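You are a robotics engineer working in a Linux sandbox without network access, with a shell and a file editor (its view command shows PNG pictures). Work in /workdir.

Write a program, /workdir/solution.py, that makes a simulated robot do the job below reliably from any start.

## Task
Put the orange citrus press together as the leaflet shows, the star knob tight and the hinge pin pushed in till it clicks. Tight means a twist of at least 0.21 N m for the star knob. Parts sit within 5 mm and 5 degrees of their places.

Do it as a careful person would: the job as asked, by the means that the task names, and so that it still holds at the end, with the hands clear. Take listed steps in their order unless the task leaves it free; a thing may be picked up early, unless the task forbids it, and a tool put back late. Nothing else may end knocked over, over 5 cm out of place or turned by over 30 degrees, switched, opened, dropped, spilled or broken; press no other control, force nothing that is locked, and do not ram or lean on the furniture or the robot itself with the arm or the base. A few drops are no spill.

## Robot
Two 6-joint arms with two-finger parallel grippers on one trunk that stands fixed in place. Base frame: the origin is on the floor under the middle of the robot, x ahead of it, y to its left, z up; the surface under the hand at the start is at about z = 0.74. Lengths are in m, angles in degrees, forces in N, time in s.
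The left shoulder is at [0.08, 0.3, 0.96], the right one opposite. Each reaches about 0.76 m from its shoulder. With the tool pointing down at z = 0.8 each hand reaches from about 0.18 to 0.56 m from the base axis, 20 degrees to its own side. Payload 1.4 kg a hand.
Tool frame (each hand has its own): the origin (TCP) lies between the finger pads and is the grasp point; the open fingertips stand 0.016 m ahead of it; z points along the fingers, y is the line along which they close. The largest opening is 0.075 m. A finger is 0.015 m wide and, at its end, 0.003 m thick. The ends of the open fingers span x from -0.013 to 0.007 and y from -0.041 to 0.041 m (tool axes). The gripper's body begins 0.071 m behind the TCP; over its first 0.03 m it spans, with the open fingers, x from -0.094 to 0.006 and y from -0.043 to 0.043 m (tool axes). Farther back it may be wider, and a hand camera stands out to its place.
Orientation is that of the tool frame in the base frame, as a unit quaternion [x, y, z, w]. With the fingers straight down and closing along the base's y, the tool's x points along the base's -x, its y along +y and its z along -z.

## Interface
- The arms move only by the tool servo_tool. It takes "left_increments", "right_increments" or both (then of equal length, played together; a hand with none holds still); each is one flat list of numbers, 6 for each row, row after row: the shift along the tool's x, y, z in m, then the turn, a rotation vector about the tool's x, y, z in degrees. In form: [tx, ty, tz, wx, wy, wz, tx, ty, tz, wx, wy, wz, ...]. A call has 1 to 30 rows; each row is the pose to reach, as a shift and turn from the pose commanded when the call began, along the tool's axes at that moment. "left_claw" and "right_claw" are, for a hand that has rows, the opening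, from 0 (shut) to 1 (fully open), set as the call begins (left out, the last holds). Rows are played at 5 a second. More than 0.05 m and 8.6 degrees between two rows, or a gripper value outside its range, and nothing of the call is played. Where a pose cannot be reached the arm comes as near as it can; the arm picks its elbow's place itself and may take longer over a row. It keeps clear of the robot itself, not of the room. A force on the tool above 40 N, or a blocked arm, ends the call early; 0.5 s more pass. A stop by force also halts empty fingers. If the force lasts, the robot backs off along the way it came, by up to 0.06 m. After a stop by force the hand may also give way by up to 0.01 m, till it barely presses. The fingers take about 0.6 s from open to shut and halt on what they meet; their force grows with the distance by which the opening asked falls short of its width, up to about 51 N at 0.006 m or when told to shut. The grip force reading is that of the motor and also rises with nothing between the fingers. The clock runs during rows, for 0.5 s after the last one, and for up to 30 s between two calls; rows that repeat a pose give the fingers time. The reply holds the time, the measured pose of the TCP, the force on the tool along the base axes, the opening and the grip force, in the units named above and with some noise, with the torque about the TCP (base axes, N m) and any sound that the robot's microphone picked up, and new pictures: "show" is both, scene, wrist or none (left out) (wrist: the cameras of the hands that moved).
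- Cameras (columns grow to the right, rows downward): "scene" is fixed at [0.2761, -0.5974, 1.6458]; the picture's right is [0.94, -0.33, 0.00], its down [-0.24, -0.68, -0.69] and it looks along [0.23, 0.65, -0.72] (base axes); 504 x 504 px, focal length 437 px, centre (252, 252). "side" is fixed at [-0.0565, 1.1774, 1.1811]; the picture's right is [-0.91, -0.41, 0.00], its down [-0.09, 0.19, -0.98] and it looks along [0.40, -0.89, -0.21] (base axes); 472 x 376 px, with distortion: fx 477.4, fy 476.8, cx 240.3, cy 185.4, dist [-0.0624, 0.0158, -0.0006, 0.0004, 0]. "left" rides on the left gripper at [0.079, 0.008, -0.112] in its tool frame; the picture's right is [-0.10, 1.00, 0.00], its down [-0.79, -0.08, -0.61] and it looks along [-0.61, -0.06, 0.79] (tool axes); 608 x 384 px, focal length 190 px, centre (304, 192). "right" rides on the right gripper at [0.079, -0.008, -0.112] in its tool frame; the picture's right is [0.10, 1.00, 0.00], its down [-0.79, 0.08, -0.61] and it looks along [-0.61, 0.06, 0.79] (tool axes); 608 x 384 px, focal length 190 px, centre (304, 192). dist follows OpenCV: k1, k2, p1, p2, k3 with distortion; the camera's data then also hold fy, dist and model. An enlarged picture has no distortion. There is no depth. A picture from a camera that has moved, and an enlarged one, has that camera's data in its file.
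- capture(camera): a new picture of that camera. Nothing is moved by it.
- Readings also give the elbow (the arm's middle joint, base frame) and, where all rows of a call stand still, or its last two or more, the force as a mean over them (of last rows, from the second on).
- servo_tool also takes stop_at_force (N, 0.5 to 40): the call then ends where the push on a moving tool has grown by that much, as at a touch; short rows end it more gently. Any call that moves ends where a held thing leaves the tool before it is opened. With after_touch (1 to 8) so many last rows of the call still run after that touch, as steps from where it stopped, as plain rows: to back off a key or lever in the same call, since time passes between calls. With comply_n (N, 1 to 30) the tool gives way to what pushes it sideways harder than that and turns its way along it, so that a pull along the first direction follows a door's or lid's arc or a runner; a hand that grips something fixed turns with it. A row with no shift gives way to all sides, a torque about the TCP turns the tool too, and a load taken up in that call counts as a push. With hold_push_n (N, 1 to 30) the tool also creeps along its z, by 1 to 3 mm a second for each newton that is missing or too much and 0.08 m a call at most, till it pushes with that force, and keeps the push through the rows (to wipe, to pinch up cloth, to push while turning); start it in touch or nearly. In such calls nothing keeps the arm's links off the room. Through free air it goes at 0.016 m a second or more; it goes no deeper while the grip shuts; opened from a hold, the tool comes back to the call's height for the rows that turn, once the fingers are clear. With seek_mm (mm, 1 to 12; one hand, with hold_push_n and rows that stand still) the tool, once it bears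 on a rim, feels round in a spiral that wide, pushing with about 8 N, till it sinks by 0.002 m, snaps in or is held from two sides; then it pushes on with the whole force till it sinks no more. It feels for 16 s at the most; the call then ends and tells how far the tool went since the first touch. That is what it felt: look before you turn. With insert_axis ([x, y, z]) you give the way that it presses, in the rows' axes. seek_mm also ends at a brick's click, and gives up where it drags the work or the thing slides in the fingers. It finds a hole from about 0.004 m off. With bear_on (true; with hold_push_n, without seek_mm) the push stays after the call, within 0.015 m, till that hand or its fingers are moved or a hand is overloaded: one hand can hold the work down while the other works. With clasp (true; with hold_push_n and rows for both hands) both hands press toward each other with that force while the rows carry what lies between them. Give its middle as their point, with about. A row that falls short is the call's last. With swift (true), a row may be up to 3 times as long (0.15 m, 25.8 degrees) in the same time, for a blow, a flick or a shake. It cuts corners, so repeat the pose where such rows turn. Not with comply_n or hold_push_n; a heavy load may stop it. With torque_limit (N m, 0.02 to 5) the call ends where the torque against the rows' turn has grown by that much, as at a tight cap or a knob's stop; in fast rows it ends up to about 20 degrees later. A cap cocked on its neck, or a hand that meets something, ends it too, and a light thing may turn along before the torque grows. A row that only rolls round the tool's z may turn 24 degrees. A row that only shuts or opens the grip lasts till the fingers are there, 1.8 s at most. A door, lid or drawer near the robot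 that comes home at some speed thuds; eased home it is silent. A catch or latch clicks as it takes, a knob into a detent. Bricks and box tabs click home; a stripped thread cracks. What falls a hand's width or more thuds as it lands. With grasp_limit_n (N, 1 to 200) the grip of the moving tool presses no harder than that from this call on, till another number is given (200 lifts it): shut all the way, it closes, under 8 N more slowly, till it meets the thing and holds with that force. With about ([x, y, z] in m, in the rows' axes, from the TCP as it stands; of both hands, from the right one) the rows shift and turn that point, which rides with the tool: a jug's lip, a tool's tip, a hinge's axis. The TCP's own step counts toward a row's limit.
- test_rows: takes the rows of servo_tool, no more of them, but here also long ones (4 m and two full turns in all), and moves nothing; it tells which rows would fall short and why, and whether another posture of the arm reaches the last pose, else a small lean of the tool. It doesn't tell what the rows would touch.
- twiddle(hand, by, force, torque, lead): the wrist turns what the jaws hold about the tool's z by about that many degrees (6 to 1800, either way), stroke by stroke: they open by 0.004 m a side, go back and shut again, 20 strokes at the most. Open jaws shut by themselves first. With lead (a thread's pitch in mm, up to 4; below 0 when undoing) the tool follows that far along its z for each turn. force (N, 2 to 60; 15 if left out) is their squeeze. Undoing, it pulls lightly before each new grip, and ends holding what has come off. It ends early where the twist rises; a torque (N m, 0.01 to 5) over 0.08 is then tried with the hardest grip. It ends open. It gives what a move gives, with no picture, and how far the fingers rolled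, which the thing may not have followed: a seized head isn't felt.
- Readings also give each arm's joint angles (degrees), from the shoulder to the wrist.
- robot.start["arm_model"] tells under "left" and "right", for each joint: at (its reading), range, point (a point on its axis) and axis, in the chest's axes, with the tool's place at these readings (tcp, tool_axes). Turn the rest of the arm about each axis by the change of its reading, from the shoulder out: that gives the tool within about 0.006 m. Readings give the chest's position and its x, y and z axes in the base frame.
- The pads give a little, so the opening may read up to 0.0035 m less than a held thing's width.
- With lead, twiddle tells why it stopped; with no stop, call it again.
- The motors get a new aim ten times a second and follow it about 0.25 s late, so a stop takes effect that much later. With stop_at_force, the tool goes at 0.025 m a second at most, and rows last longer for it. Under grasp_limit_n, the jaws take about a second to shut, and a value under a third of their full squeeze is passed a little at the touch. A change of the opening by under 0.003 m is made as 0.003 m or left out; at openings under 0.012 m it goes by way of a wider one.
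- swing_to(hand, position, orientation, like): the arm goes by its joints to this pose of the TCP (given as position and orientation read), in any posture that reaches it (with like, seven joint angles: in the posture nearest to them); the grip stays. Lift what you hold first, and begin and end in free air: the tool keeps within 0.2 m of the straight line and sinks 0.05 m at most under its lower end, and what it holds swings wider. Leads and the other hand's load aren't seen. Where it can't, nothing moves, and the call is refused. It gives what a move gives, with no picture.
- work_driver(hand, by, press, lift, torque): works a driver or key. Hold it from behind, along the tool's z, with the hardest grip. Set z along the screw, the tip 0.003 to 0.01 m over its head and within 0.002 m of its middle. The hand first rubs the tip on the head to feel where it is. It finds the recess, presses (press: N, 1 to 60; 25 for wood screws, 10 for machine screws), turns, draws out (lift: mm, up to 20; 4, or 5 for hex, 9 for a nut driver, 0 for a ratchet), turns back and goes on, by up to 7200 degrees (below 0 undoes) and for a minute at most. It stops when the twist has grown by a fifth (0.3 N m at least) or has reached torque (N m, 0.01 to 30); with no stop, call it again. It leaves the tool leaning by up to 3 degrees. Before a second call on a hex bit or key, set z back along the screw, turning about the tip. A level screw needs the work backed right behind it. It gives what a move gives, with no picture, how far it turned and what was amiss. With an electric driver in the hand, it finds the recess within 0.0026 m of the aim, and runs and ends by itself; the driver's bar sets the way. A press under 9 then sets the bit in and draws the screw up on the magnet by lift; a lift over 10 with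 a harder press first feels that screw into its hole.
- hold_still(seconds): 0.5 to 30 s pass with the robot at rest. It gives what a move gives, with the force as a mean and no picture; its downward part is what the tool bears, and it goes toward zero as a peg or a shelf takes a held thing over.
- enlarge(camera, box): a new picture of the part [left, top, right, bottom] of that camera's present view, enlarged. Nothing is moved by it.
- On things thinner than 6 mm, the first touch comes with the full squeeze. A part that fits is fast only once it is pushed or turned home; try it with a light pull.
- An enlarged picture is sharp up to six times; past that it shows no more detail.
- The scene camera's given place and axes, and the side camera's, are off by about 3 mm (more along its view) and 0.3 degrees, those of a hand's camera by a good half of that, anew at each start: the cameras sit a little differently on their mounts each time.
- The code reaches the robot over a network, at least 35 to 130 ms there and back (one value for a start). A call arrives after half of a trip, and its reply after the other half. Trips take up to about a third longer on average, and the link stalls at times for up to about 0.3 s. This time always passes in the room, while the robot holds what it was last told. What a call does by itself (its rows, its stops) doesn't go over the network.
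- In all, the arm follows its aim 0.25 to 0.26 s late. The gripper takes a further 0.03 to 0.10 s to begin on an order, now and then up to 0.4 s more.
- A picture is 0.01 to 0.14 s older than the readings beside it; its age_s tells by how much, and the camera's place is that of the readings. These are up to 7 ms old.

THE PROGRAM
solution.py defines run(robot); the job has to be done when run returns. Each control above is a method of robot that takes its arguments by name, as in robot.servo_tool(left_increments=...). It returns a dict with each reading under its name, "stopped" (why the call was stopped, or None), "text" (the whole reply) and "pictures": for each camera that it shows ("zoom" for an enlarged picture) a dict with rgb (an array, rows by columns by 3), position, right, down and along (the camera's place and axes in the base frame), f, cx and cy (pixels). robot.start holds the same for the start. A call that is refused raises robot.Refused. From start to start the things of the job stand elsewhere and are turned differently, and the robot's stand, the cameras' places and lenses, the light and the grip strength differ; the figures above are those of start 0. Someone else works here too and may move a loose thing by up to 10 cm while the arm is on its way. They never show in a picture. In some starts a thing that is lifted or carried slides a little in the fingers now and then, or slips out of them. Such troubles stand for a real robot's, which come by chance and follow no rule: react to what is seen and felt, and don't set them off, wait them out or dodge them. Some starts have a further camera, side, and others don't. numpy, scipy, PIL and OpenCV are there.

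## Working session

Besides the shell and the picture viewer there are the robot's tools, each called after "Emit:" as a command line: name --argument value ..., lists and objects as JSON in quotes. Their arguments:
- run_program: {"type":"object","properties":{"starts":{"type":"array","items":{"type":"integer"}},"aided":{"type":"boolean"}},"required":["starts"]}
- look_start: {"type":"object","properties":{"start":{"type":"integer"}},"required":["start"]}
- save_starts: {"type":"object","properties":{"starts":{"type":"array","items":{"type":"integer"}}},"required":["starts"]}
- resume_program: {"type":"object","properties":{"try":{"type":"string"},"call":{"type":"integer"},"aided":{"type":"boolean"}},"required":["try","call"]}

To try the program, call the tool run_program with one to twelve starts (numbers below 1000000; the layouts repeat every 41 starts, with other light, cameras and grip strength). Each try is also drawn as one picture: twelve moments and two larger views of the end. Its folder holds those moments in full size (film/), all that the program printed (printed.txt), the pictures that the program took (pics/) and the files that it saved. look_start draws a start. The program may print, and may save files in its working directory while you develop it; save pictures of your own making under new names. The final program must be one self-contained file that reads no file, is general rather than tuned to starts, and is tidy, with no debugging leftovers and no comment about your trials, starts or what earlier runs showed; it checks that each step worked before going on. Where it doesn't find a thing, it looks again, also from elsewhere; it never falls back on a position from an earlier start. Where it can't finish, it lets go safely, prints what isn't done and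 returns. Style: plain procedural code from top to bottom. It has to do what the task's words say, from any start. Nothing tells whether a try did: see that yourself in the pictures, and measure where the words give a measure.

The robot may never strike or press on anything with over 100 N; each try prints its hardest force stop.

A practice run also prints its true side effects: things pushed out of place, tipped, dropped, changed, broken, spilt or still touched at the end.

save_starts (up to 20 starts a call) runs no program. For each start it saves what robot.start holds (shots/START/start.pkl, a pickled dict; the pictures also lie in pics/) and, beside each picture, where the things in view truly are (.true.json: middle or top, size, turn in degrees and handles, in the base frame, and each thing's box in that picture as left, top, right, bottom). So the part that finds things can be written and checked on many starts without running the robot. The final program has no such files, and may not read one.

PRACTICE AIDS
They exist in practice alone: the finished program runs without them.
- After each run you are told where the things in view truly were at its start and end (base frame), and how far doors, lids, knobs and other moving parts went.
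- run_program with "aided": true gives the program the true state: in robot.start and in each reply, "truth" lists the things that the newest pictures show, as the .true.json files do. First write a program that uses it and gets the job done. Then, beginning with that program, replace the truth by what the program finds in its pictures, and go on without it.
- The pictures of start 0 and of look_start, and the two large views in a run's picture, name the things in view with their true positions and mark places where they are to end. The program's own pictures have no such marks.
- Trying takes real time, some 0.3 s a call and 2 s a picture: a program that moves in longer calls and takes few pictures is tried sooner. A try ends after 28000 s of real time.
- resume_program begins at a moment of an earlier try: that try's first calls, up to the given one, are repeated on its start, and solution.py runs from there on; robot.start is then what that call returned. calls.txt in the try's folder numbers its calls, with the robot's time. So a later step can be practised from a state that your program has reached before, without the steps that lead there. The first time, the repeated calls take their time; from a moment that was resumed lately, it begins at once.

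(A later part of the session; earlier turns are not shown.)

```bash
cd /workdir && wc -l src/* && cat src/a_base.py src/d_parts.py
```

```text
   130 src/a_base.py
    88 src/b_mesh.py
   189 src/c_fit.py
   102 src/c_match.py
   151 src/d_parts.py
   168 src/e_world.py
    28 src/exp1.py
    17 src/exp2.py
    55 src/exp3.py
    48 src/exp4.py
    37 src/exp5.py
   130 src/f_look.py
   153 src/g_search.py
   376 src/h_plan.py
   128 src/i_move.py
   637 src/j_steps.py
    41 src/x_motion0.py
    80 src/y_debug.py
     9 src/y_state.py
    23 src/z_aided.py
    28 src/z_knob.py
    29 src/z_pin.py
    14 src/z_pin2.py
     8 src/z_stand.py
  2669 total
import numpy as np
import cv2
from scipy.spatial import cKDTree
from scipy.spatial.transform import Rotation


# ---------------------------------------------------------------- poses

UP = np.array([0.0, 0.0, 1.0])


def rot(axis, degrees):
    """Rotation matrix about 'x', 'y', 'z' or a vector."""
    if isinstance(axis, str):
        axis = np.eye(3)['xyz'.index(axis)]
    return cv2.Rodrigues(unit(axis) * np.radians(degrees))[0]


def unit(v):
    v = np.asarray(v, float)
    return v / np.maximum(np.linalg.norm(v, axis=-1, keepdims=True), 1e-12)


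def pose(R=None, p=(0, 0, 0)):
    T = np.eye(4)
    if R is not None:
        T[:3, :3] = R
    T[:3, 3] = p
    return T


def shift(x=0.0, y=0.0, z=0.0):
    return pose(None, (x, y, z))


def turn(axis, degrees):
    return pose(rot(axis, degrees))


def inv(T):
    return pose(T[:3, :3].T, -T[:3, :3].T @ T[:3, 3])


def apply(T, points):
    return np.asarray(points, float) @ T[:3, :3].T + T[:3, 3]


def carried(poses, points):
    """Points as each of many poses carries them."""
    return points @ poses[:, :3, :3].transpose(0, 2, 1) + poses[:, None, :3, 3]


def moved(poses, by):
    poses = np.array(poses)
    poses[..., :3, 3] += by
    return poses


def rotvec(R):
    """Rotation vector in degrees."""
    return Rotation.from_matrix(R[:3, :3]).as_rotvec(degrees=True)


def from_rotvec(w):
    return cv2.Rodrigues(np.radians(np.asarray(w, float)))[0]


def gap(A, B):
    """Distance (m) and angle (degrees) between two poses."""
    return np.linalg.norm(A[:3, 3] - B[:3, 3]), np.linalg.norm(rotvec(A[:3, :3].T @ B[:3, :3]))


def blend(A, B, s):
    R = A[:3, :3] @ from_rotvec(s * rotvec(A[:3, :3].T @ B[:3, :3]))
    return pose(R, A[:3, 3] + s * (B[:3, 3] - A[:3, 3]))


def yaw_of(T):
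    return np.degrees(np.arctan2(T[1, 0], T[0, 0]))


def tilt_of(T):
    return np.degrees(np.arccos(np.clip(T[2, 2], -1, 1)))


def wrap(degrees, period=360.0):
    return (degrees + period / 2) % period - period / 2


# ---------------------------------------------------------------- the arms

SHOULDER = {'left': np.array([0.06, 0.3, 0.96]), 'right': np.array([0.06, -0.3, 0.96])}
UPPER_ARM, FOREARM, WRIST_LINK, SHOULDER_OUT, ELBOW_BEND = 0.264, 0.2522, 0.074, 0.02, 13.75
WRIST_TO_TCP = np.array([0.044, 0.0, 0.1665])
JOINT_LOW = np.array([-148.0, -88, 14, -88, -88, -118])
JOINT_HIGH = np.array([148.0, 118, 175, 88, 88, 118])


def arm_pose(hand, q):
    """Tool pose for joints (azimuth, shoulder, elbow, pitch, side swing, roll)."""
    a2, a3, pitch = np.radians([q[1], q[1] + q[2] - ELBOW_BEND, q[1] + q[2] + q[3]])
    r = SHOULDER_OUT + UPPER_ARM * np.sin(a2) + FOREARM * np.sin(a3) + WRIST_LINK * np.sin(pitch)
    h = UPPER_ARM * np.cos(a2) + FOREARM * np.cos(a3) + WRIST_LINK * np.cos(pitch)
    R = rot('z', q[0]) @ rot('y', np.degrees(pitch)) @ rot('x', q[4]) @ rot('z', q[5])
    return pose(R, SHOULDER[hand] + rot('z', q[0]) @ [r, 0, h] + R @ WRIST_TO_TCP)


def arm_joints(hand, T):
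    """Joints for one or many tool poses, and the room (degrees) to the nearest limit."""
    R, p = T[..., :3, :3], T[..., :3, 3]
    w = p - R @ WRIST_TO_TCP - SHOULDER[hand]
    az = np.arctan2(w[..., 1], w[..., 0])
    c, s = np.cos(az)[..., None], np.sin(az)[..., None]
    row0, row1 = c * R[..., 0, :] + s * R[..., 1, :], c * R[..., 1, :] - s * R[..., 0, :]
    swing = -np.arcsin(np.clip(row1[..., 2], -1, 1))
    pitch = np.arctan2(row0[..., 2], R[..., 2, 2]) % (2 * np.pi)
    roll = np.arctan2(row1[..., 0], row1[..., 1])
    r = np.hypot(w[..., 0], w[..., 1]) - SHOULDER_OUT - WRIST_LINK * np.sin(pitch)
    h = w[..., 2] - WRIST_LINK * np.cos(pitch)
    cos_bend = (r * r + h * h - UPPER_ARM ** 2 - FOREARM ** 2) / (2 * UPPER_ARM * FOREARM)
    bend = np.arccos(np.clip(cos_bend, -1, 1))
    a2 = np.arctan2(r, h) - np.arctan2(FOREARM * np.sin(bend), UPPER_ARM + FOREARM * np.cos(bend))
    a3 = bend + np.radians(ELBOW_BEND)
    q = np.degrees(np.stack([az, a2, a3, pitch - a2 - a3, swing, roll], -1))
    return q, joint_room(q) - 100 * np.maximum(cos_bend - 1, 0)


def joint_room(q):
    """Degrees to the nearest joint limit; a nearly straight elbow counts as one."""
    return np.minimum(np.minimum(q - JOINT_LOW, JOINT_HIGH - q).min(-1), 0.5 * (q[..., 2] - JOINT_LOW[2]) - 5)


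# ---------------------------------------------------------------- the parts (outlines in mm)

ALONG_X, ALONG_Y = turn('y', 90), turn('x', -90)


def fork_ear(y0, y1):
    a = np.radians(np.linspace(-90, 90, 11))
    outer = np.vstack([[15, 11], np.stack([30 + 10.4 * np.cos(a), 21.3 + 10.4 * np.sin(a)], 1), [15, 31.6], [15, 21.3]])
    a = np.concatenate([[-2.4], a, [2.4, np.pi]])
    inner = np.stack([30 + 4.2 * np.cos(a), 21.3 + 4.2 * np.sin(a)], 1)
    return loft([np.stack([o[:, 0], np.full(len(o), y), o[:, 1]], 1)
                 for o, y in ((outer, y0), (outer, y1), (inner, y1), (inner, y0))], ORANGE, hollow=True)


def stand_foot(inset, z):
    return oblong(-33 + inset, 148.7 - inset, 57.9 - inset, z, 39.6 - inset, 6)


def stud_hole(z):
    return circle(4.6, z, 16) @ rot('z', -11.25)


FOOT = [loft([stand_foot(2.5, 3), stand_foot(0, 5.5), stand_foot(0, 12.6), stand_foot(1.3, 15.6), stand_foot(4.3, 17)],
             ORANGE, sharp=60),
        lathe([(36.2, 17), (36.2, 17.5)], BLACK, x=85),
        loft([square(23.7, 17, 5, 3), square(17, 30, 4, 3), square(16.8, 46, 3, 3)], ORANGE)]
MESH = {
    'stand base': mesh(*FOOT),
    'stand': mesh(
        *FOOT,
        loft([square(9.8, 46), square(9.8, 196.6), square(8.2, 200)], STEEL, sharp=20),
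        loft([square(16, 105.7, 1.5), square(16, 112, 1.5)], STEEL),
        lathe([(3.7, 200), (3.7, 218), (2.2, 220)], STEEL, n=12, sharp=60)),
    'ring': mesh(
        loft([square(16.5, 0, 4, 3), square(16.5, 36, 4, 3), square(10.2, 36, 0.01, 3), square(10.2, 0, 0.01, 3)],
             ORANGE, hollow=True),
        lathe([(49.2, 0), (49.2, 11.6), (41.1, 11.6), (41.1, 0)], ORANGE, hollow=True, n=48, x=85),
        slab([(15.5, 0.6), (37.3, 0.6), (37.3, 10.1), (15.5, 30.2)], -6.8, 6.8, ORANGE)),
    'funnel': mesh(
        lathe([(15.6, 0), (15.6, 8), (39.5, 20.5), (39.5, 32.5), (47, 32.5), (47, 50), (45, 50), (45, 35), (37.7, 35),
               (37.7, 23), (14.1, 9), (14.1, 0)], STEEL, hollow=True, n=40)),
    'cone': mesh(
        lathe([(43, 1.7), (43, 2)], STEEL, n=48),
        lathe([(24.6, 2), (24.2, 13.5), (20.6, 21.5), (15.3, 29.5), (6.9, 36.5), (1, 41)], STEEL, n=24, sharp=100),
        *[loft([oblong(28.3, 39, 1.2, 1.9), oblong(28.3, 39, 1.2, 2.02)], BLACK, place=turn('z', 15 * k))
          for k in range(24)]),
    'head': mesh(
        loft([square(16.1, 0.4, 2.6, 3), square(16.1, 28.3, 2.6, 3)], ORANGE),
        loft([square(16.3, 28.3, 0.4, 3), square(16.3, 35.6, 0.4, 3), stud_hole(35.6), stud_hole(28.3)], ORANGE, hollow=True),
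        fork_ear(6.6, 14.5), fork_ear(-14.5, -6.6),
        loft([oblong(15, 39, 14.5, 0.4), oblong(15, 39, 14.5, 9.5)], ORANGE)),
    'knob': mesh(
        loft([lobed(r, 3.1, 6, z, 36) for r, z in ((15.45, 10.2), (15.85, 10.6), (15.85, 20.4), (13.3, 23))], BLACK),
        lathe([(9.8, 0), (9.8, 10.2)], BLACK, n=20)),
    'lever': mesh(
        lathe([(10.4, -6), (10.4, 6), (4.1, 6), (4.1, -6)], ORANGE, hollow=True, place=ALONG_Y, n=20),
        loft([oblong(5.5, 132.5, 5.6, -6.9), oblong(5.5, 132.5, 5.6, 7.1)], ORANGE),
        lathe([(9.3, 131.4), (10.4, 132.5), (11.1, 187.2), (7.6, 190.8)], BLACK, place=ALONG_X, n=16, sharp=60),
        lathe([(37.5, -62), (35.6, -52), (32.5, -42), (27.4, -32), (17.7, -22), (5.2, -15.8), (5.2, -6.9)], STEEL,
              n=24, x=55)),
    'pin': mesh(
        loft([circle(10.1, -21.5, 6), circle(11.1, -20.5, 6), circle(11.1, -1, 6), circle(10.1, 0, 6)], BLACK,
             place=ALONG_X @ turn('z', 30)),
        lathe([(3.6, 0), (3.6, 30), (1.3, 36.8)], STEEL, place=ALONG_X, n=12, sharp=60)),
    'board': mesh(loft([oblong(-150, 150, 180, 0), oblong(-150, 150, 180, 9)], GREY)),
}
PARTS = ('stand', 'ring', 'funnel', 'cone', 'head', 'knob', 'lever', 'pin')
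TITLE = dict(stand='stand', ring='ring arm', funnel='funnel', cone='reamer cone', head='fork head', knob='star knob',
             lever='lever', pin='hinge pin', board='board')
SURFACE = {name: cloud(MESH[name], 0.003) for name in PARTS}
MESH = {name: dict(m, shell=cloud(m, spacing), skin=cloud(m, spacing, corners=False))
        for name, m in MESH.items() for spacing in [0.012 if np.ptp(m['V']) > 0.07 else 0.007]}
TABLE, BOARD_TOP = 0.74, 0.749

# The turns that leave a part looking the same.
SYMMETRY = {name: np.eye(4)[None] for name in MESH}
SYMMETRY.update({name: np.array([turn(axis, 360 * k / n) for k in range(n)])
                 for name, axis, n in (('funnel', 'z', 24), ('cone', 'z', 24), ('knob', 'z', 6), ('pin', 'x', 6))})

# Where each part belongs in the stand's frame, and the part that it goes onto.
PLACE = dict(stand=np.eye(4), ring=shift(0, 0, 0.112), funnel=shift(0.085, 0, 0.091), cone=shift(0.085, 0, 0.126),
             head=shift(0, 0, 0.172), knob=shift(0, 0, 0.208), lever=shift(0.03, 0, 0.1933),
             pin=shift(0.03, -0.0146, 0.1933) @ turn('z', 90))
MATE = dict(ring='stand', funnel='ring', cone='funnel', head='stand', knob='stand', lever='head', pin='head')

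# How far from its place a part's straight way in begins, and how far from it the close fit begins.
ENTRY = dict(ring=0.113, funnel=0.04, cone=0.022, head=0.053, knob=0.017, lever=0.043, pin=0.042)
MOUTH = dict(ring=0.088, funnel=0.02, cone=0.014, head=0.028, knob=0.012, lever=0.021, pin=0.037)
# How far from their places the knob and the pin stop when they are merely put in, and the knob's twist in N m.
LOOSE = dict(knob=0.008, pin=0.0155)
TIGHT = 0.45
HOME_SPAN = 0.0507

# How a part can lie, turned from upright about its x and then its y: the usual ways, some of them partly on the
# board's edge, and the ways in which it may land after a fall.
RESTS = dict({name: [(0, 0)] for name in MESH}, funnel=[(0, 0), (0, 41), (0, 22)],
             knob=[(0, 0), (90, 0), (180, 0), (65, 0)], lever=[(0, 0), (0, 34), (0, 11), (14, 32), (-14, 32)])
FALLEN = dict(ring=[(180, 11.6)], funnel=[(180, 0)], cone=[(0, 132)], head=[(90, 0), (-90, 0), (0, -90), (180, 0)],
              lever=[(112, 0), (-112, 0)], pin=[(0, 14), (0, -90)])
# The ways in which a part can be put down for another grasp.
STEADY = dict(ring=[(0, 0), (180, 11.6)], funnel=[(0, 0), (0, 41)], cone=[(0, 0)], head=[(0, 0), (90, 0), (-90, 0)],
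              knob=[(0, 0), (90, 0)], lever=[(0, 0), (0, 34)], pin=[(0, 0)])


def rest_pose(name, rest):
    """A part lying in that way, with its middle over the origin and its lowest point at z = 0."""
    T = turn('y', rest[1]) @ turn('x', rest[0])
    V = apply(T, MESH[name]['V'])
    middle = (V.min(0) + V.max(0)) / 2
    return shift(-middle[0], -middle[1], 0 if rest == (0, 0) and name in ('stand', 'cone') else -V[:, 2].min()) @ T


# ---------------------------------------------------------------- the gripper (mm, tool frame)

# Along a finger: z, the x of its sloping back, and its thickness. Its front is at x = 7.
FINGER = np.array([(16, -13, 3), (-8, -35, 9), (-28, -55, 19), (-42, -75, 25), (-62, -94, 25)], float)
PALM = -47


def finger(side, width, grow=0.0):
    half = 500 * width
    rings = [np.array([(x, side * y, z + (grow if z > 0 else 0)) for x, y in (
        (7 + grow, half - grow), (back - grow, half - grow), (back - grow, half + thick + grow),
        (7 + grow, half + thick + grow))]) for z, back, thick in FINGER]
    return loft(rings, HIDING)


def gripper_body():
    return [loft([oblong(-95, 7, 44, PALM), oblong(-95, 7, 44, -82)], HIDING),
            lathe([(33, -82), (33, -190)], HIDING, n=8, x=-44)]


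def gripper_mesh(width):
    return mesh(finger(1, width, 0.7), finger(-1, width, 0.7), *gripper_body())


def gripper_points():
    """Points on the shut gripper, the side to which each moves as it opens, and the margin that each wants."""
    fine, coarse = cloud(mesh(finger(1, 0)), 0.004), cloud(mesh(finger(1, 0)), 0.014)
    one = np.vstack([fine[fine[:, 2] > 0.002], coarse[coarse[:, 2] < 0]])
    body = cloud(mesh(gripper_body()[0], loft([oblong(68, 99, 20, -102), oblong(68, 99, 20, -136)], HIDING),
                      loft([oblong(-10, 68, 6, -114), oblong(-10, 68, 6, -126)], HIDING)), 0.022)
    points = np.vstack([one, one * [1, -1, 1], body])
    side = np.repeat([1, -1, 0], [len(one), len(one), len(body)])
    return points, side, np.interp(points[:, 2], [-0.11, -0.08, -0.02, 0.002], [0.012, 0.003, 0.0015, 0])


GRIPPER = gripper_points()
GRIPPER_TIPS = np.array([(7, 0, 16), (-13, 0, 16), (-75, 0, -42), (-44, 44, -47), (-44, -44, -47), (99, 0, -102)]) / 1000
```

```bash
cd /workdir && cat src/j_steps.py
```

```text
# ---------------------------------------------------------------- finding everything

SEARCH_ORDER = ('board', 'stand', 'ring', 'lever', 'head', 'funnel', 'cone', 'pin', 'knob')


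def missing():
    return [name for name in SEARCH_ORDER if name not in world['value']]


def look_for_missing(camera, views, fallen=False):
    plan = plan_view(views, AREA)
    for name in missing():
        if not find(camera, plan, name, RESTS[name], 0.3) and fallen and name in FALLEN:
            find(camera, plan, name, FALLEN[name], 0.45)


def survey(wanted):
    """Finds what is not known: from the scene camera with the arms out of the way, then from the hands' cameras."""
    for hand in HANDS:
        park(hand)
    wide = photograph('scene', [(x, y, z) for x in AREA[:, 0] for y in AREA[:, 1] for z in (TABLE, 0.8)], 0)
    if not known('board'):
        find('scene', plan_view([wide], AREA), 'board', RESTS['board'], 0.3)
    near = photograph('scene', corners('board'), 0.07) if known('board') else None
    look_for_missing('scene', [view for view in (wide, near) if view], fallen=True)
    for hand, azimuth in (('left', -35), ('right', 35), ('left', 0), ('right', 0)):
        if set(missing()) & {'board', 'stand', wanted} and not held_by(hand):
            travel(hand, arm_pose(hand, np.array([azimuth, 5, 75, 75, 0, 0])))
            look_for_missing(hand, [enlarged(hand, [0, 0, *map(int, world['lens'][hand]['size'])])], fallen=True)
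            park(hand)
    for name in ('board', 'stand', wanted):
        if not known(name):
            raise Trouble('the ' + TITLE[name] + ' is nowhere to be seen')
    reach = max(corners(name)[:, 0].max() for name in ['board', 'stand'] + loose_parts()) + 0.03
    world['far'] = max(reach, world['far'] if world['tried'] else 0)


# ---------------------------------------------------------------- taking and putting down

SLIDE = spread((0.003, 0.001, 0.003), (2, 7, 2))


def lying(name, T):
    """How surely a part that was put down at T lies there."""
    if name == 'stand':
        return in_axes_of(T, spread((0.005, 0.005, 0.0004), (0.12, 0.12, 3)))
    return in_axes_of(T, spread((0.004, 0.004, 0.002), (3, 3, 6)))


def lose(name):
    forget(name)
    raise Trouble('the ' + TITLE[name] + ' is not where it was')


def look_at(hand, name, unless=None):
    return measure(photograph(hand, corners(name), 0.015), name, unless)


def measure_held(view, name):
    """Measures how a part sits in the fingers."""
    slide = in_axes_of(world['value'][name], SLIDE)
    doubt(name, slide / 50)
    return measure(view, name, slide) or measure(view, name, 6 * slide)


def check_held(hand, name):
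    if not measure_held(photograph(hand, corners(name), 0.02), name):
        raise Trouble('the ' + TITLE[name] + ' is not in the fingers as it was')


def find_in_hand(hand, name):
    """Measures a held part that may have swung round between the fingers."""
    seat, best = world['value'][name], None
    view = enlarged(hand, [0, 0, *map(int, world['lens'][hand]['size'])])
    for angle in (0, -20, 20, -40, 40, -60, 60, -80, 80):
        guess = turn('y', angle) @ seat
        believe(name, guess, 2 * in_axes_of(guess, SLIDE), hand)
        found = dict(best_fit(view, name), guess=guess)
        if convincing(found) and (best is None or found['evidence'] > best['evidence'] + 2):
            best = found
    guess = best['guess'] if best else seat
    believe(name, guess, 2 * in_axes_of(guess, SLIDE), hand)
    if best:
        learn(name, best)
    return bool(best)


def take(hand, name, grasp):
    """Looks at a part from close by and shuts the fingers on it."""
    park(other(hand))
    travel(hand, where(name) @ grasp['T'] @ stand_off(name), open_for(grasp))
    for _ in range(3):
        if not look_at(hand, name, lying(name, where(name))):
            lose(name)
        waiting = where(name) @ grasp['T'] @ stand_off(name)
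        if gap(where(hand), waiting)[0] < 0.004 and gap(where(hand), waiting)[1] < 3:
            break
        glide(hand, waiting)
    world['tried'].append((name, hand, grasp['T']))
    tool = where(name) @ grasp['T']
    if not glide(hand, tool @ blend(np.eye(4), stand_off(name), 0.1), 0.35, stop_at_force=20):
        glide(hand, tool @ stand_off(name))
        lose(name)
    settle(hand, tool, 0.001, 3)
    # The jaws centre the part and square it up; along the fingers it stays as it was met.
    off = offset_of(grasp['T'], inv(where(name)) @ where(hand)) * (1, 0, 1, 0, 1, 0)
    if abs(grip(hand, 0) - grasp['width'] + 0.001) > 0.006:
        grip(hand, open_for(grasp))
        glide(hand, tool @ stand_off(name))
        lose(name)
    seat = inv(nudge(grasp['T'], off))
    believe(name, seat, in_axes_of(seat, spread((0.0012, 0.0008, 0.0012), (1, 2, 1.5))), hand)


def let_go(hand):
    relax(hand)
    grip(hand, min(opening(hand) + 0.012, 0.075))


def put_down(hand, name, spot, release=None):
    """Puts a part on the board at that spot. With release it is let go in that pose, from which it settles there."""
    release = spot if release is None else moved(release, (BOARD_TOP - apply(release, SURFACE[name])[:, 2].min()) * UP)
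    turned = inv(release) @ handiest(hand, name, release, LIFT * UP)
    spot, release = spot @ turned, release @ turned
    travel(hand, moved(release, LIFT * UP) @ inv(world['value'][name]))
    measure_held(photograph(hand, corners(name), 0.02), name)
    settle(hand, moved(release, 0.012 * UP) @ inv(world['value'][name]), 0.002, 2)
    glide(hand, release @ inv(world['value'][name]), 0.15, stop_at_force=12)
    let_go(hand)
    believe(name, spot, lying(name, spot))
    glide(hand, where(hand) @ stand_off(name))
    if not look_at(hand, name, lying(name, spot)):
        lose(name)


def put_aside(hand, name):
    """Puts a part down wherever the hand can, as it holds it."""
    spots = free_spots(name, STEADY[name], 400)
    costs = holding_costs(hand, name, spots) + [tilt_of(T) / 30 for T in spots]
    if not np.isfinite(costs).any():
        raise Trouble('there is no room to put the ' + TITLE[name] + ' down')
    put_down(hand, name, spots[costs.argmin()])


def give_up_holding(hand):
    """Lowers a part that sits in the fingers in an unknown way onto the board, and lets it go."""
    name = held_by(hand)
    spots = free_spots(name, [(0, 0)], 200)
    tools = np.array([pose(where(hand)[:3, :3], moved(spot, 0.1 * UP)[:3, 3]) for spot in spots]).reshape(-1, 4, 4)
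    if len(tools):
        travel(hand, tools[room(hand, tools).argmax()])
    glide(hand, moved(where(hand), (BOARD_TOP + 0.02 - where(hand)[2, 3]) * UP), 0.2, stop_at_force=8)
    let_go(hand)
    forget(name)
    rise(hand, 0.1)


def drag_to(spot, keenness=0.8):
    """Sends the hand that holds the stand to this spot, and beyond it by a share of what the arm gives way.

    The stand is heavier than the arm may carry, so the table goes on bearing a part of it. Gives how far off it is."""
    aim, reading = world['aim']['left'], world['reading']['left']
    goal = reading_for('left', spot @ inv(world['value']['stand']))
    goal[:3, :3] = from_rotvec(keenness * rotvec(aim[:3, :3] @ reading[:3, :3].T)) @ goal[:3, :3]
    goal[:2, 3] += keenness * (aim - reading)[:2, 3]
    if keenness:
        borne = -world['reply']['left_wrist_force'][2]
        goal[2, 3] = aim[2, 3] + np.clip((12 - borne) / 3500, -0.004, 0.004)
    rows = int(max(np.array(gap(aim, goal)) / (0.01, 5))) + 1
    servo('left', [blend(aim, goal, (k + 1) / rows) for k in range(rows)], onward=True)
    measure_held(photograph('left', corners('stand')), 'stand')
    log('     drag', 1000 * (inv(spot @ STAND_MIDDLE) @ where('stand') @ STAND_MIDDLE)[:3, 3], rotvec(inv(spot) @ where('stand')), 'grip', rotvec(inv(world['tried'][-1][2]) @ inv(world['value']['stand'])))
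    return gap(upright(where('stand')) @ STAND_MIDDLE, spot @ STAND_MIDDLE)


def move_stand():
    """Slides the stand to where the left arm can work straight above it."""
    grasp, path = choose_stand_carry()
    swept = cKDTree(carried(path, MESH['stand base']['shell']).reshape(-1, 3))
    for name in loose_parts():
        if swept.query(corners(name))[0].min() < 0.012 and not over_board(corners(name), 0.01).all():
            return carry(name, keep_clear=swept)
    take('left', 'stand', grasp)
    world['drags'] += 1
    by = np.unwrap([yaw_of(where('stand'))] + [yaw_of(T) for T in path], period=360)
    path = stand_path(where('stand'), by[-1] - by[0])
    for k, spot in enumerate(path):
        within = (0.016, 9) if k + 1 < len(path) else (0.008, 5)
        if opening('left') < 0.012 or not any(np.less(drag_to(spot), within).all() for _ in range(4)):
            break
    for _ in range(2):
        drag_to(upright(where('stand')), 0)
    spot = upright(where('stand'))
    grip('left', open_for(grasp))
    believe('stand', spot, lying('stand', spot))
    glide('left', spot @ grasp['T'] @ stand_off('stand'))
    if not look_at('left', 'stand', 2 * lying('stand', spot)):
        lose('stand')


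# ---------------------------------------------------------------- fitting

NEARBY = dict(ring=['stand'], funnel=['ring', 'stand'], cone=['ring', 'funnel'], head=['ring', 'stand'],
              knob=['head'], lever=['head'], pin=['head'])


def off_place(name):
    """How far a part is from its place: out along its way in, to the side, and the angle."""
    T = place_of(name)
    out = (where(name) - T)[:3, 3] @ way_out(name)
    angle = min(gap(where(name), T @ turned)[1] for turned in SYMMETRY[name])
    if name in ('funnel', 'cone', 'knob', 'pin'):
        axis = 0 if name == 'pin' else 2
        angle = np.degrees(np.arccos(min(where(name)[:3, axis] @ T[:3, axis], 1)))
    return out, np.linalg.norm((where(name) - T)[:3, 3] - out * way_out(name)), angle


def is_seated(name):
    """Whether a part sits in its place, or, if it is still to be fastened, on its way there."""
    if world['on'].get(name) != 'stand' or not known('stand'):
        return not known('stand') and world['on'].get(name) == 'stand'
    out, aside, angle = off_place(name)
    if name in LOOSE:
        return out < LOOSE[name] + 0.007 and aside < 0.004 and angle < 8
    return np.hypot(out, aside) < 0.0042 and angle < 4.5


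def look_in_press(hand, name, slack):
    """Measures a part of the press together with its neighbours."""
    view = photograph(hand, corners(name), 0.025)
    for part in NEARBY[name]:
        measure(view, part)
    return measure(view, name, slack)


def look_at_fit(hand, name):
    """Measures a held part and the parts of the press that it is to meet, in one picture."""
    near = apply(place_of(name), MESH[name]['shell'])
    near = near[np.linalg.norm(near - place_of(name)[:3, 3], axis=1) < 0.1]
    view = photograph(hand, np.vstack([near, moved(place_of(name), 0)[None, :3, 3], corners(name)]), 0.025)
    if not measure_held(view, name):
        raise Trouble('the ' + TITLE[name] + ' is not in the fingers as it was')
    if not any([measure(view, part) for part in NEARBY[name]]):
        doubt('stand', lying('stand', where('stand')))
        if not any([measure(view, part) for part in NEARBY[name]]):
            lose('stand')


def tool_for(name, turned, out):
    """The tool pose at which the held part is so far out from its place."""
    return moved(place_of(name) @ turned, out * way_out(name)) @ inv(world['value'][name])


def line_up(hand, name, turned, out):
    for _ in range(4):
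        look_at_fit(hand, name)
        distance, angle = gap(where(hand), tool_for(name, turned, out))
        settle(hand, tool_for(name, turned, out))
        if distance < 0.002 and angle < 1:
            break


def wiggle_in(hand, name, turned, start, end, radius):
    """Goes in along a helix, so that a part that lands on an edge finds its way."""
    across = np.cross(way_out(name), where('stand')[:3, 0]), where('stand')[:3, 0]
    rows = []
    for s in np.linspace(0, 1, 31)[1:]:
        sway = radius * min(1, 4 * s, 6 * (1 - s)) * (np.sin(8 * np.pi * s) * across[0] + 0.6 * np.cos(6 * np.pi * s) * across[1])
        rows.append(reading_for(hand, moved(tool_for(name, turned, start + s * (end - start)), sway)))
    servo(hand, rows, stop_at_force=16)


def bring(hand, name, turned):
    """Brings a held part, turned in that way, to the mouth of its fit."""
    travel(hand, tool_for(name, turned, ENTRY[name] + 0.006))
    if ENTRY[name] - MOUTH[name] > 0.01:
        line_up(hand, name, turned, ENTRY[name])
    glide(hand, tool_for(name, turned, MOUTH[name] + 0.004), 0.2, stop_at_force=12)
    line_up(hand, name, turned, MOUTH[name] + 0.003)


def through_mouth(hand, name, turned, radius):
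    """Puts a held part a little way into its fit, straight or swaying by that radius. Tells whether it went in."""
    if radius:
        wiggle_in(hand, name, turned, MOUTH[name] + 0.002, MOUTH[name] - 0.009, radius)
    else:
        glide(hand, tool_for(name, turned, MOUTH[name] - 0.009), 0.08, stop_at_force=14)
    look_at_fit(hand, name)
    return off_place(name)[0] < MOUTH[name] - 0.005


def back_to_mouth(hand, name, turned):
    relax(hand)
    glide(hand, moved(where(hand), (MOUTH[name] + 0.004 - off_place(name)[0]) * way_out(name)), 0.2)
    line_up(hand, name, turned, MOUTH[name] + 0.003)


def slide_in(hand, name, turned):
    """Lowers a held part through the mouth of its fit into its place."""
    for radius in (0.0015 * (name == 'lever'), 0.002, 0.003, 0.002):
        if through_mouth(hand, name, turned, radius):
            glide(hand, tool_for(name, turned, -0.001), 0.12, stop_at_force=14)
            look_at_fit(hand, name)
            if off_place(name)[0] < 0.004:
                return
        back_to_mouth(hand, name, turned)
    raise Trouble('the ' + TITLE[name] + ' does not go in')


def leave(hand, name, turned, out=0.0):
    """Lets go of a part in the press and looks at how it sits."""
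    let_go(hand)
    believe(name, inv(where('stand')) @ moved(place_of(name) @ turned, out * way_out(name)), spread(0.001, 1.5), 'stand')
    glide(hand, where(hand) @ stand_off(name))
    for slack in (spread(0.004, 6), spread(0.01, 20)):
        if look_in_press(hand, name, slack) and is_seated(name):
            return
    if not look_in_press(hand, name, spread(0.004, 6)):
        lose(name)


def put_in(hand, name):
    """Puts a held part into the press: the pin as far as the stand bears the push, the knob till it is tight."""
    if name == 'knob':
        start_thread(hand)
        return screw_down(hand)
    turned = inv(place_of(name)) @ handiest(hand, name, place_of(name), ENTRY[name] * way_out(name))
    bring(hand, name, turned)
    if name == 'pin':
        push_pin(hand, turned)
        return leave(hand, name, turned, max(off_place(name)[0], 0))
    slide_in(hand, name, turned)
    leave(hand, name, turned)


# ---------------------------------------------------------------- the star knob

KNOB_GRASP = shift(0, 0, 0.027) @ turn('y', 180) @ shift(0.003)


def round_stud(grasp, first, last, out=0.0, lead=0.0):
    """Tool poses that turn clockwise about the stud from one angle to another, sinking by lead a turn."""
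    angles = np.linspace(first, last, int(abs(last - first) / 5) + 2)
    return np.array([place_of('knob') @ shift(0, 0, out - lead * (a - first) / 360) @ turn('z', -a) @ grasp for a in angles])


def longest_stroke(hand, grasp, out):
    """The angles between which the wrist can turn about the stud."""
    angles, tools = np.linspace(0, 360, 74), round_stud(grasp, 0, 360, out)
    order = np.argsort(arm_joints(hand, tools)[0][:, 5])
    runs = np.split(order, np.flatnonzero(room(hand, tools)[order] < 5))
    run = max(runs, key=len)[1:]
    if len(run) < 15:
        raise Trouble('the wrist has no room to turn the star knob')
    return angles[run[0]], angles[run[0]] + (angles[run[-1]] - angles[run[0]]) % 360


def holds_fast(hand):
    """Tries with a light pull whether the thread has caught what the hand holds."""
    relax(hand)
    before = where(hand)
    glide(hand, moved(before, 0.009 * UP), 0.06, stop_at_force=9)
    rose = (where(hand) - before)[2, 3]
    log('   rose %.1f' % (1000 * rose))
    return rose < 0.004


def start_thread(hand):
    """Sets the held knob on its stud and turns it on with a light push."""
    first, last = longest_stroke(hand, inv(world['value']['knob']), LOOSE['knob'])
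    turned, pressed = turn('z', -first), LOOSE['knob'] - 0.003
    bring(hand, 'knob', turned)
    for radius in (0.0015, 0.0025, 0.003, 0.002):
        wiggle_in(hand, 'knob', turned, MOUTH['knob'] + 0.002, pressed, radius)
        look_at_fit(hand, 'knob')
        follow(hand, round_stud(inv(world['value']['knob']), first, last, pressed), onward=True, stop_at_force=20)
        look_at_fit(hand, 'knob')
        if holds_fast(hand):
            return
        follow(hand, round_stud(inv(world['value']['knob']), last, first, ENTRY['knob']), 2, swift=True)
        line_up(hand, 'knob', turned, MOUTH['knob'] + 0.003)
    raise Trouble('the star knob does not catch on its thread')


def stud_angle(hand, first):
    """How far the hand is turned about the stud, counted like the angles of a stroke that begins at first."""
    return first + wrap(-yaw_of(inv(place_of('knob')) @ where(hand) @ inv(KNOB_GRASP)) - first - 120) + 120


def tighten(hand, first, last):
    """Turns on in small steps with the hardest grip while the twist rises. Tells whether the knob is tight."""
    grip(hand, 0)
    twists = []
    for angle in np.arange(stud_angle(hand, first) + 3, last, 3)[:20]:
        reply = servo(hand, [reading_for(hand, round_stud(KNOB_GRASP, angle, angle)[0])] * 2, onward=True)
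        twists.append(reply[hand + '_ft_torque'][2])
        log('    tq %.2f' % twists[-1])
        if len(twists) > 1 and min(twists[-2:]) > TIGHT:
            return opening(hand) > 0.025
        if len(twists) > 3 and max(twists[-3:]) < 0.13:
            break
    return False


def look_at_knob(hand):
    """Measures the knob, which has been turned on its stud. Gives how far up it is."""
    guess = PLACE['knob'] @ shift(0, 0, np.clip(off_place('knob')[0] - 0.0006, 0, LOOSE['knob']))
    believe('knob', guess, spread((0.0003, 0.0003, 0.002), (0.5, 0.5, 20)), 'stand')
    if not look_in_press(hand, 'knob', spread(0.003, (10, 10, 0))) or off_place('knob')[2] > 8:
        lose('knob')
    return off_place('knob')[0]


def screw_down(hand):
    """Turns the knob, which has caught on its thread, stroke by stroke until it is tight.

    Far from its seat the strokes are quick, and the grip is so light that it would slip before it did harm."""
    first, last = longest_stroke(hand, KNOB_GRASP, 0)
    believe('knob', inv(where('stand')) @ where('knob'), spread(0.001, 1), 'stand')
    for _ in range(int(3600 / (last - first))):
        relax(hand)
        grip(hand, 0.06)
        follow(hand, round_stud(KNOB_GRASP, stud_angle(hand, first), first), 3, swift=True)
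        far = look_at_knob(hand) > 0.0015
        settle(hand, round_stud(KNOB_GRASP, first, first)[0], 0.0012, 2)
        if grip(hand, 0, 12 if far else 200) < 0.025:
            continue
        stroke = round_stud(KNOB_GRASP, first, last, lead=0.00125)
        if not follow(hand, stroke, 2 if far else 1, onward=True, swift=far, torque_limit=0.2):
            if tighten(hand, first, last):
                relax(hand)
                grip(hand, 0.06)
                if look_at_knob(hand) < 0.002:
                    world['fast'].add('knob')
                    return glide(hand, where(hand) @ stand_off('knob'))
    raise Trouble('the star knob does not screw down')


def return_to_knob():
    """Brings the open hand back round a knob that is on its stud."""
    first, _ = longest_stroke('left', KNOB_GRASP, 0)
    park('right')
    tool = round_stud(KNOB_GRASP, first, first)[0]
    travel('left', tool @ stand_off('knob'), 0.06)
    look_at_knob('left')
    glide('left', round_stud(KNOB_GRASP, first, first)[0], stop_at_force=12)


# ---------------------------------------------------------------- the hinge pin

def push_pin(hand, turned):
    """Pushes the held pin on through the lever's eye, until its tip is at the far ear.

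    The arm gives way by a finger's width under this push, and the wrist is sent round by as much as it will bend."""
    world['heard'] = 0
    for radius, pace, beyond in ((0, 0.12, 0.018), (0.002, 0.4, 0.02), (0.003, 0.12, 0.028), (0.002, 0.7, 0.024)):
        if through_mouth(hand, 'pin', turned, radius):
            eye = place_of('lever')
            follow(hand, [eye @ turn('x', 200 * max(0.021 - out, 0)) @ inv(eye) @ tool_for('pin', turned, out)
                          for out in np.linspace(0.027, 0.021 - beyond, 12)], pace, stop_at_force=25)
            follow(hand, [where(hand)], 0.1, onward=True)
            doubt(hand, FLEX)
            look_at_fit(hand, 'pin')
            if off_place('pin')[0] < LOOSE['pin'] + 0.003:
                return
        back_to_mouth(hand, 'pin', turned)
    raise Trouble('the hinge pin does not go in')


def squeeze_pose(grasp, span, above):
    """Where the fingers, so far apart, meet the pin's head and the fork, with their ends so far above the pin's axis."""
    return where('head') @ shift(0, 0.0146 - span / 2) @ grasp['T'] @ shift(0, 0, -above)


def pin_span():
    """From the end of the pin's head to the far side of the fork."""
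    return min(HOME_SPAN + off_place('pin')[0], 0.074)


def squeeze(hand, grasp, above):
    """Shuts the fingers in steps, keeping the far one where it is. Gives how far apart they stay."""
    for width in (0.064, 0.055, 0):
        span = max(min(width, pin_span()), HOME_SPAN, opening(hand) - 0.01)
        servo(hand, [reading_for(hand, squeeze_pose(grasp, span, above))] * 3, width, onward=True)
        if width and opening(hand) > width + 0.004:
            grip(hand, 0)
            break
    return opening(hand)


def click_pin():
    """Squeezes the pin home between the fingers, so that the push does not tip the stand.

    The far finger has to stay just clear of the hole, where the pin's tip comes out."""
    above, tree = 0.0055, obstacles()
    ways = []
    for hand in HANDS:
        for grasp in [g for turned in (0, 180) for g in pinch((30, 0, 21.3), 55, (0, 10, 20, 30), (16,), ('z', turned))]:
            tools = squeeze_pose(grasp, pin_span(), above) @ np.array([np.eye(4), stand_off('pin')])
            if gaps(hand, tools, 0.075, tree).min() > 0:
                ways.append((min(room(hand, tools).min(), 8) - 4 * grasp['cost'], hand, grasp))
    if not ways or max(way[0] for way in ways) < -3:
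        raise Trouble('no hand can reach the hinge pin')
    _, hand, grasp = max(ways, key=lambda way: way[0])
    park(other(hand))
    travel(hand, squeeze_pose(grasp, pin_span(), 0.03), 0.075)
    for _ in range(3):
        for height in (above + 0.012, above + 0.009, above):
            if not look_in_press(hand, 'pin', spread((0.005, 0.001, 0.001), 2)):
                lose('pin')
            settle(hand, squeeze_pose(grasp, pin_span(), height), 0.0006, 3)
        width = squeeze(hand, grasp, above)
        log('   squeeze', above, width, world['heard'])
        grip(hand, 0.075)
        if world['heard']:
            world['fast'].add('pin')
            believe('pin', inv(where('stand')) @ moved(where('pin'), -off_place('pin')[0] * way_out('pin')), spread(0.001, 1.5), 'stand')
            break
        above += 0.0015 * (0.054 < width < 0.06) - 0.0015 * (width < 0.045)
    glide(hand, squeeze_pose(grasp, pin_span(), 0.05))
    look_in_press(hand, 'pin', spread((0.005, 0.001, 0.001), 2))
    if 'pin' not in world['fast']:
        raise Trouble('the hinge pin does not click')


def withdraw(hand):
    """Lifts what the hand holds clear: out of its fit if it is in it, else a little way up."""
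    name = held_by(hand)
    relax(hand)
    if known(MATE[name]) and known('stand'):
        out, aside, _ = off_place(name)
        if aside < 0.015 and -0.01 < out < ENTRY[name]:
            return glide(hand, moved(where(hand), (ENTRY[name] + 0.006 - out) * way_out(name)), 0.2)
    rise(hand, LIFT)


def carry(name, keep_clear=None):
    """Takes a part and fits it, or brings it to a spot from which it can be fitted, or clears the way for that."""
    way = choose_carry(name, keep_clear)
    hand, name = way['hand'], way['name']
    take(hand, name, way['grasp'])
    withdraw(hand)
    check_held(hand, name)
    if way['spot'] is not None:
        put_down(hand, name, way['spot'], way['release'] if name == 'knob' else None)
    elif can_fit(hand, name):
        put_in(hand, name)
    else:
        put_aside(hand, name)


def can_fit(hand, name):
    return np.isfinite(holding_costs(hand, name, place_of(name)[None], ENTRY[name] * way_out(name))[0])


# ---------------------------------------------------------------- the job

def is_done(name):
    return name in world['fast'] or (name not in LOOSE and is_seated(name))


def recover():
    """After trouble: gets the hands clear and finds out what they still hold."""
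    for hand in HANDS:
        name = held_by(hand)
        if name and opening(hand) < 0.0008:
            forget(name)
        if held_by(hand):
            withdraw(hand)
            if not find_in_hand(hand, name):
                give_up_holding(hand)
        elif not is_parked(hand):
            grip(hand, max(opening(hand), 0.02))
            rise(hand, 0.05)


def next_step():
    """Does the next thing that is to be done. Tells whether there was one."""
    name = next((name for name in PARTS[1:] if not is_done(name)), None)
    holder = next((hand for hand in HANDS if held_by(hand)), None)
    if name is None:
        return False
    if set(missing()) & {'board', 'stand', name}:
        survey(name)
    elif holder and held_by(holder) == name and world['troubles'] % 2 and can_fit(holder, name):
        put_in(holder, name)
    elif holder:
        put_aside(holder, held_by(holder))
    elif name == 'ring' and not stand_is_handy() and world['drags'] < 5:
        move_stand()
    elif name == 'pin' and is_seated(name):
        click_pin()
    elif name == 'knob' and is_seated(name):
        return_to_knob()
        screw_down('left')
    else:
        carry(name)
    return True


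def let_go_safely(hand):
    """Puts down what the hand still holds, and takes it out of the way."""
    for step in (lambda: put_aside(hand, held_by(hand)), lambda: give_up_holding(hand), lambda: let_go(hand)):
        try:
            if held_by(hand):
                step()
        except (Trouble, world['robot'].Refused):
            pass
    try:
        park(hand)
    except (Trouble, world['robot'].Refused):
        rise(hand, 0.08)


def run(robot):
    begin(robot)
    for hand in HANDS:
        rise(hand, 1.01 - where(hand)[2, 3])
    troubles = []
    for _ in range(60):
        try:
            if world['troubled']:
                world['troubled'] = False
                recover()
            if len(troubles) > 11 or troubles[-4:].count(troubles[-1:] and troubles[-1]) == 4 or not next_step():
                break
        except (Trouble, robot.Refused) as trouble:
            log('TROUBLE', trouble)
            troubles.append(str(trouble))
            world.update(troubled=True, troubles=len(troubles))
    for hand in HANDS:
        let_go_safely(hand)
    undone = [TITLE[name] for name in PARTS[1:] if not is_done(name)]
    if undone:
        print('Not done: ' + ', '.join(undone) + '. Last trouble: ' + (troubles or ['too many steps'])[-1])
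```

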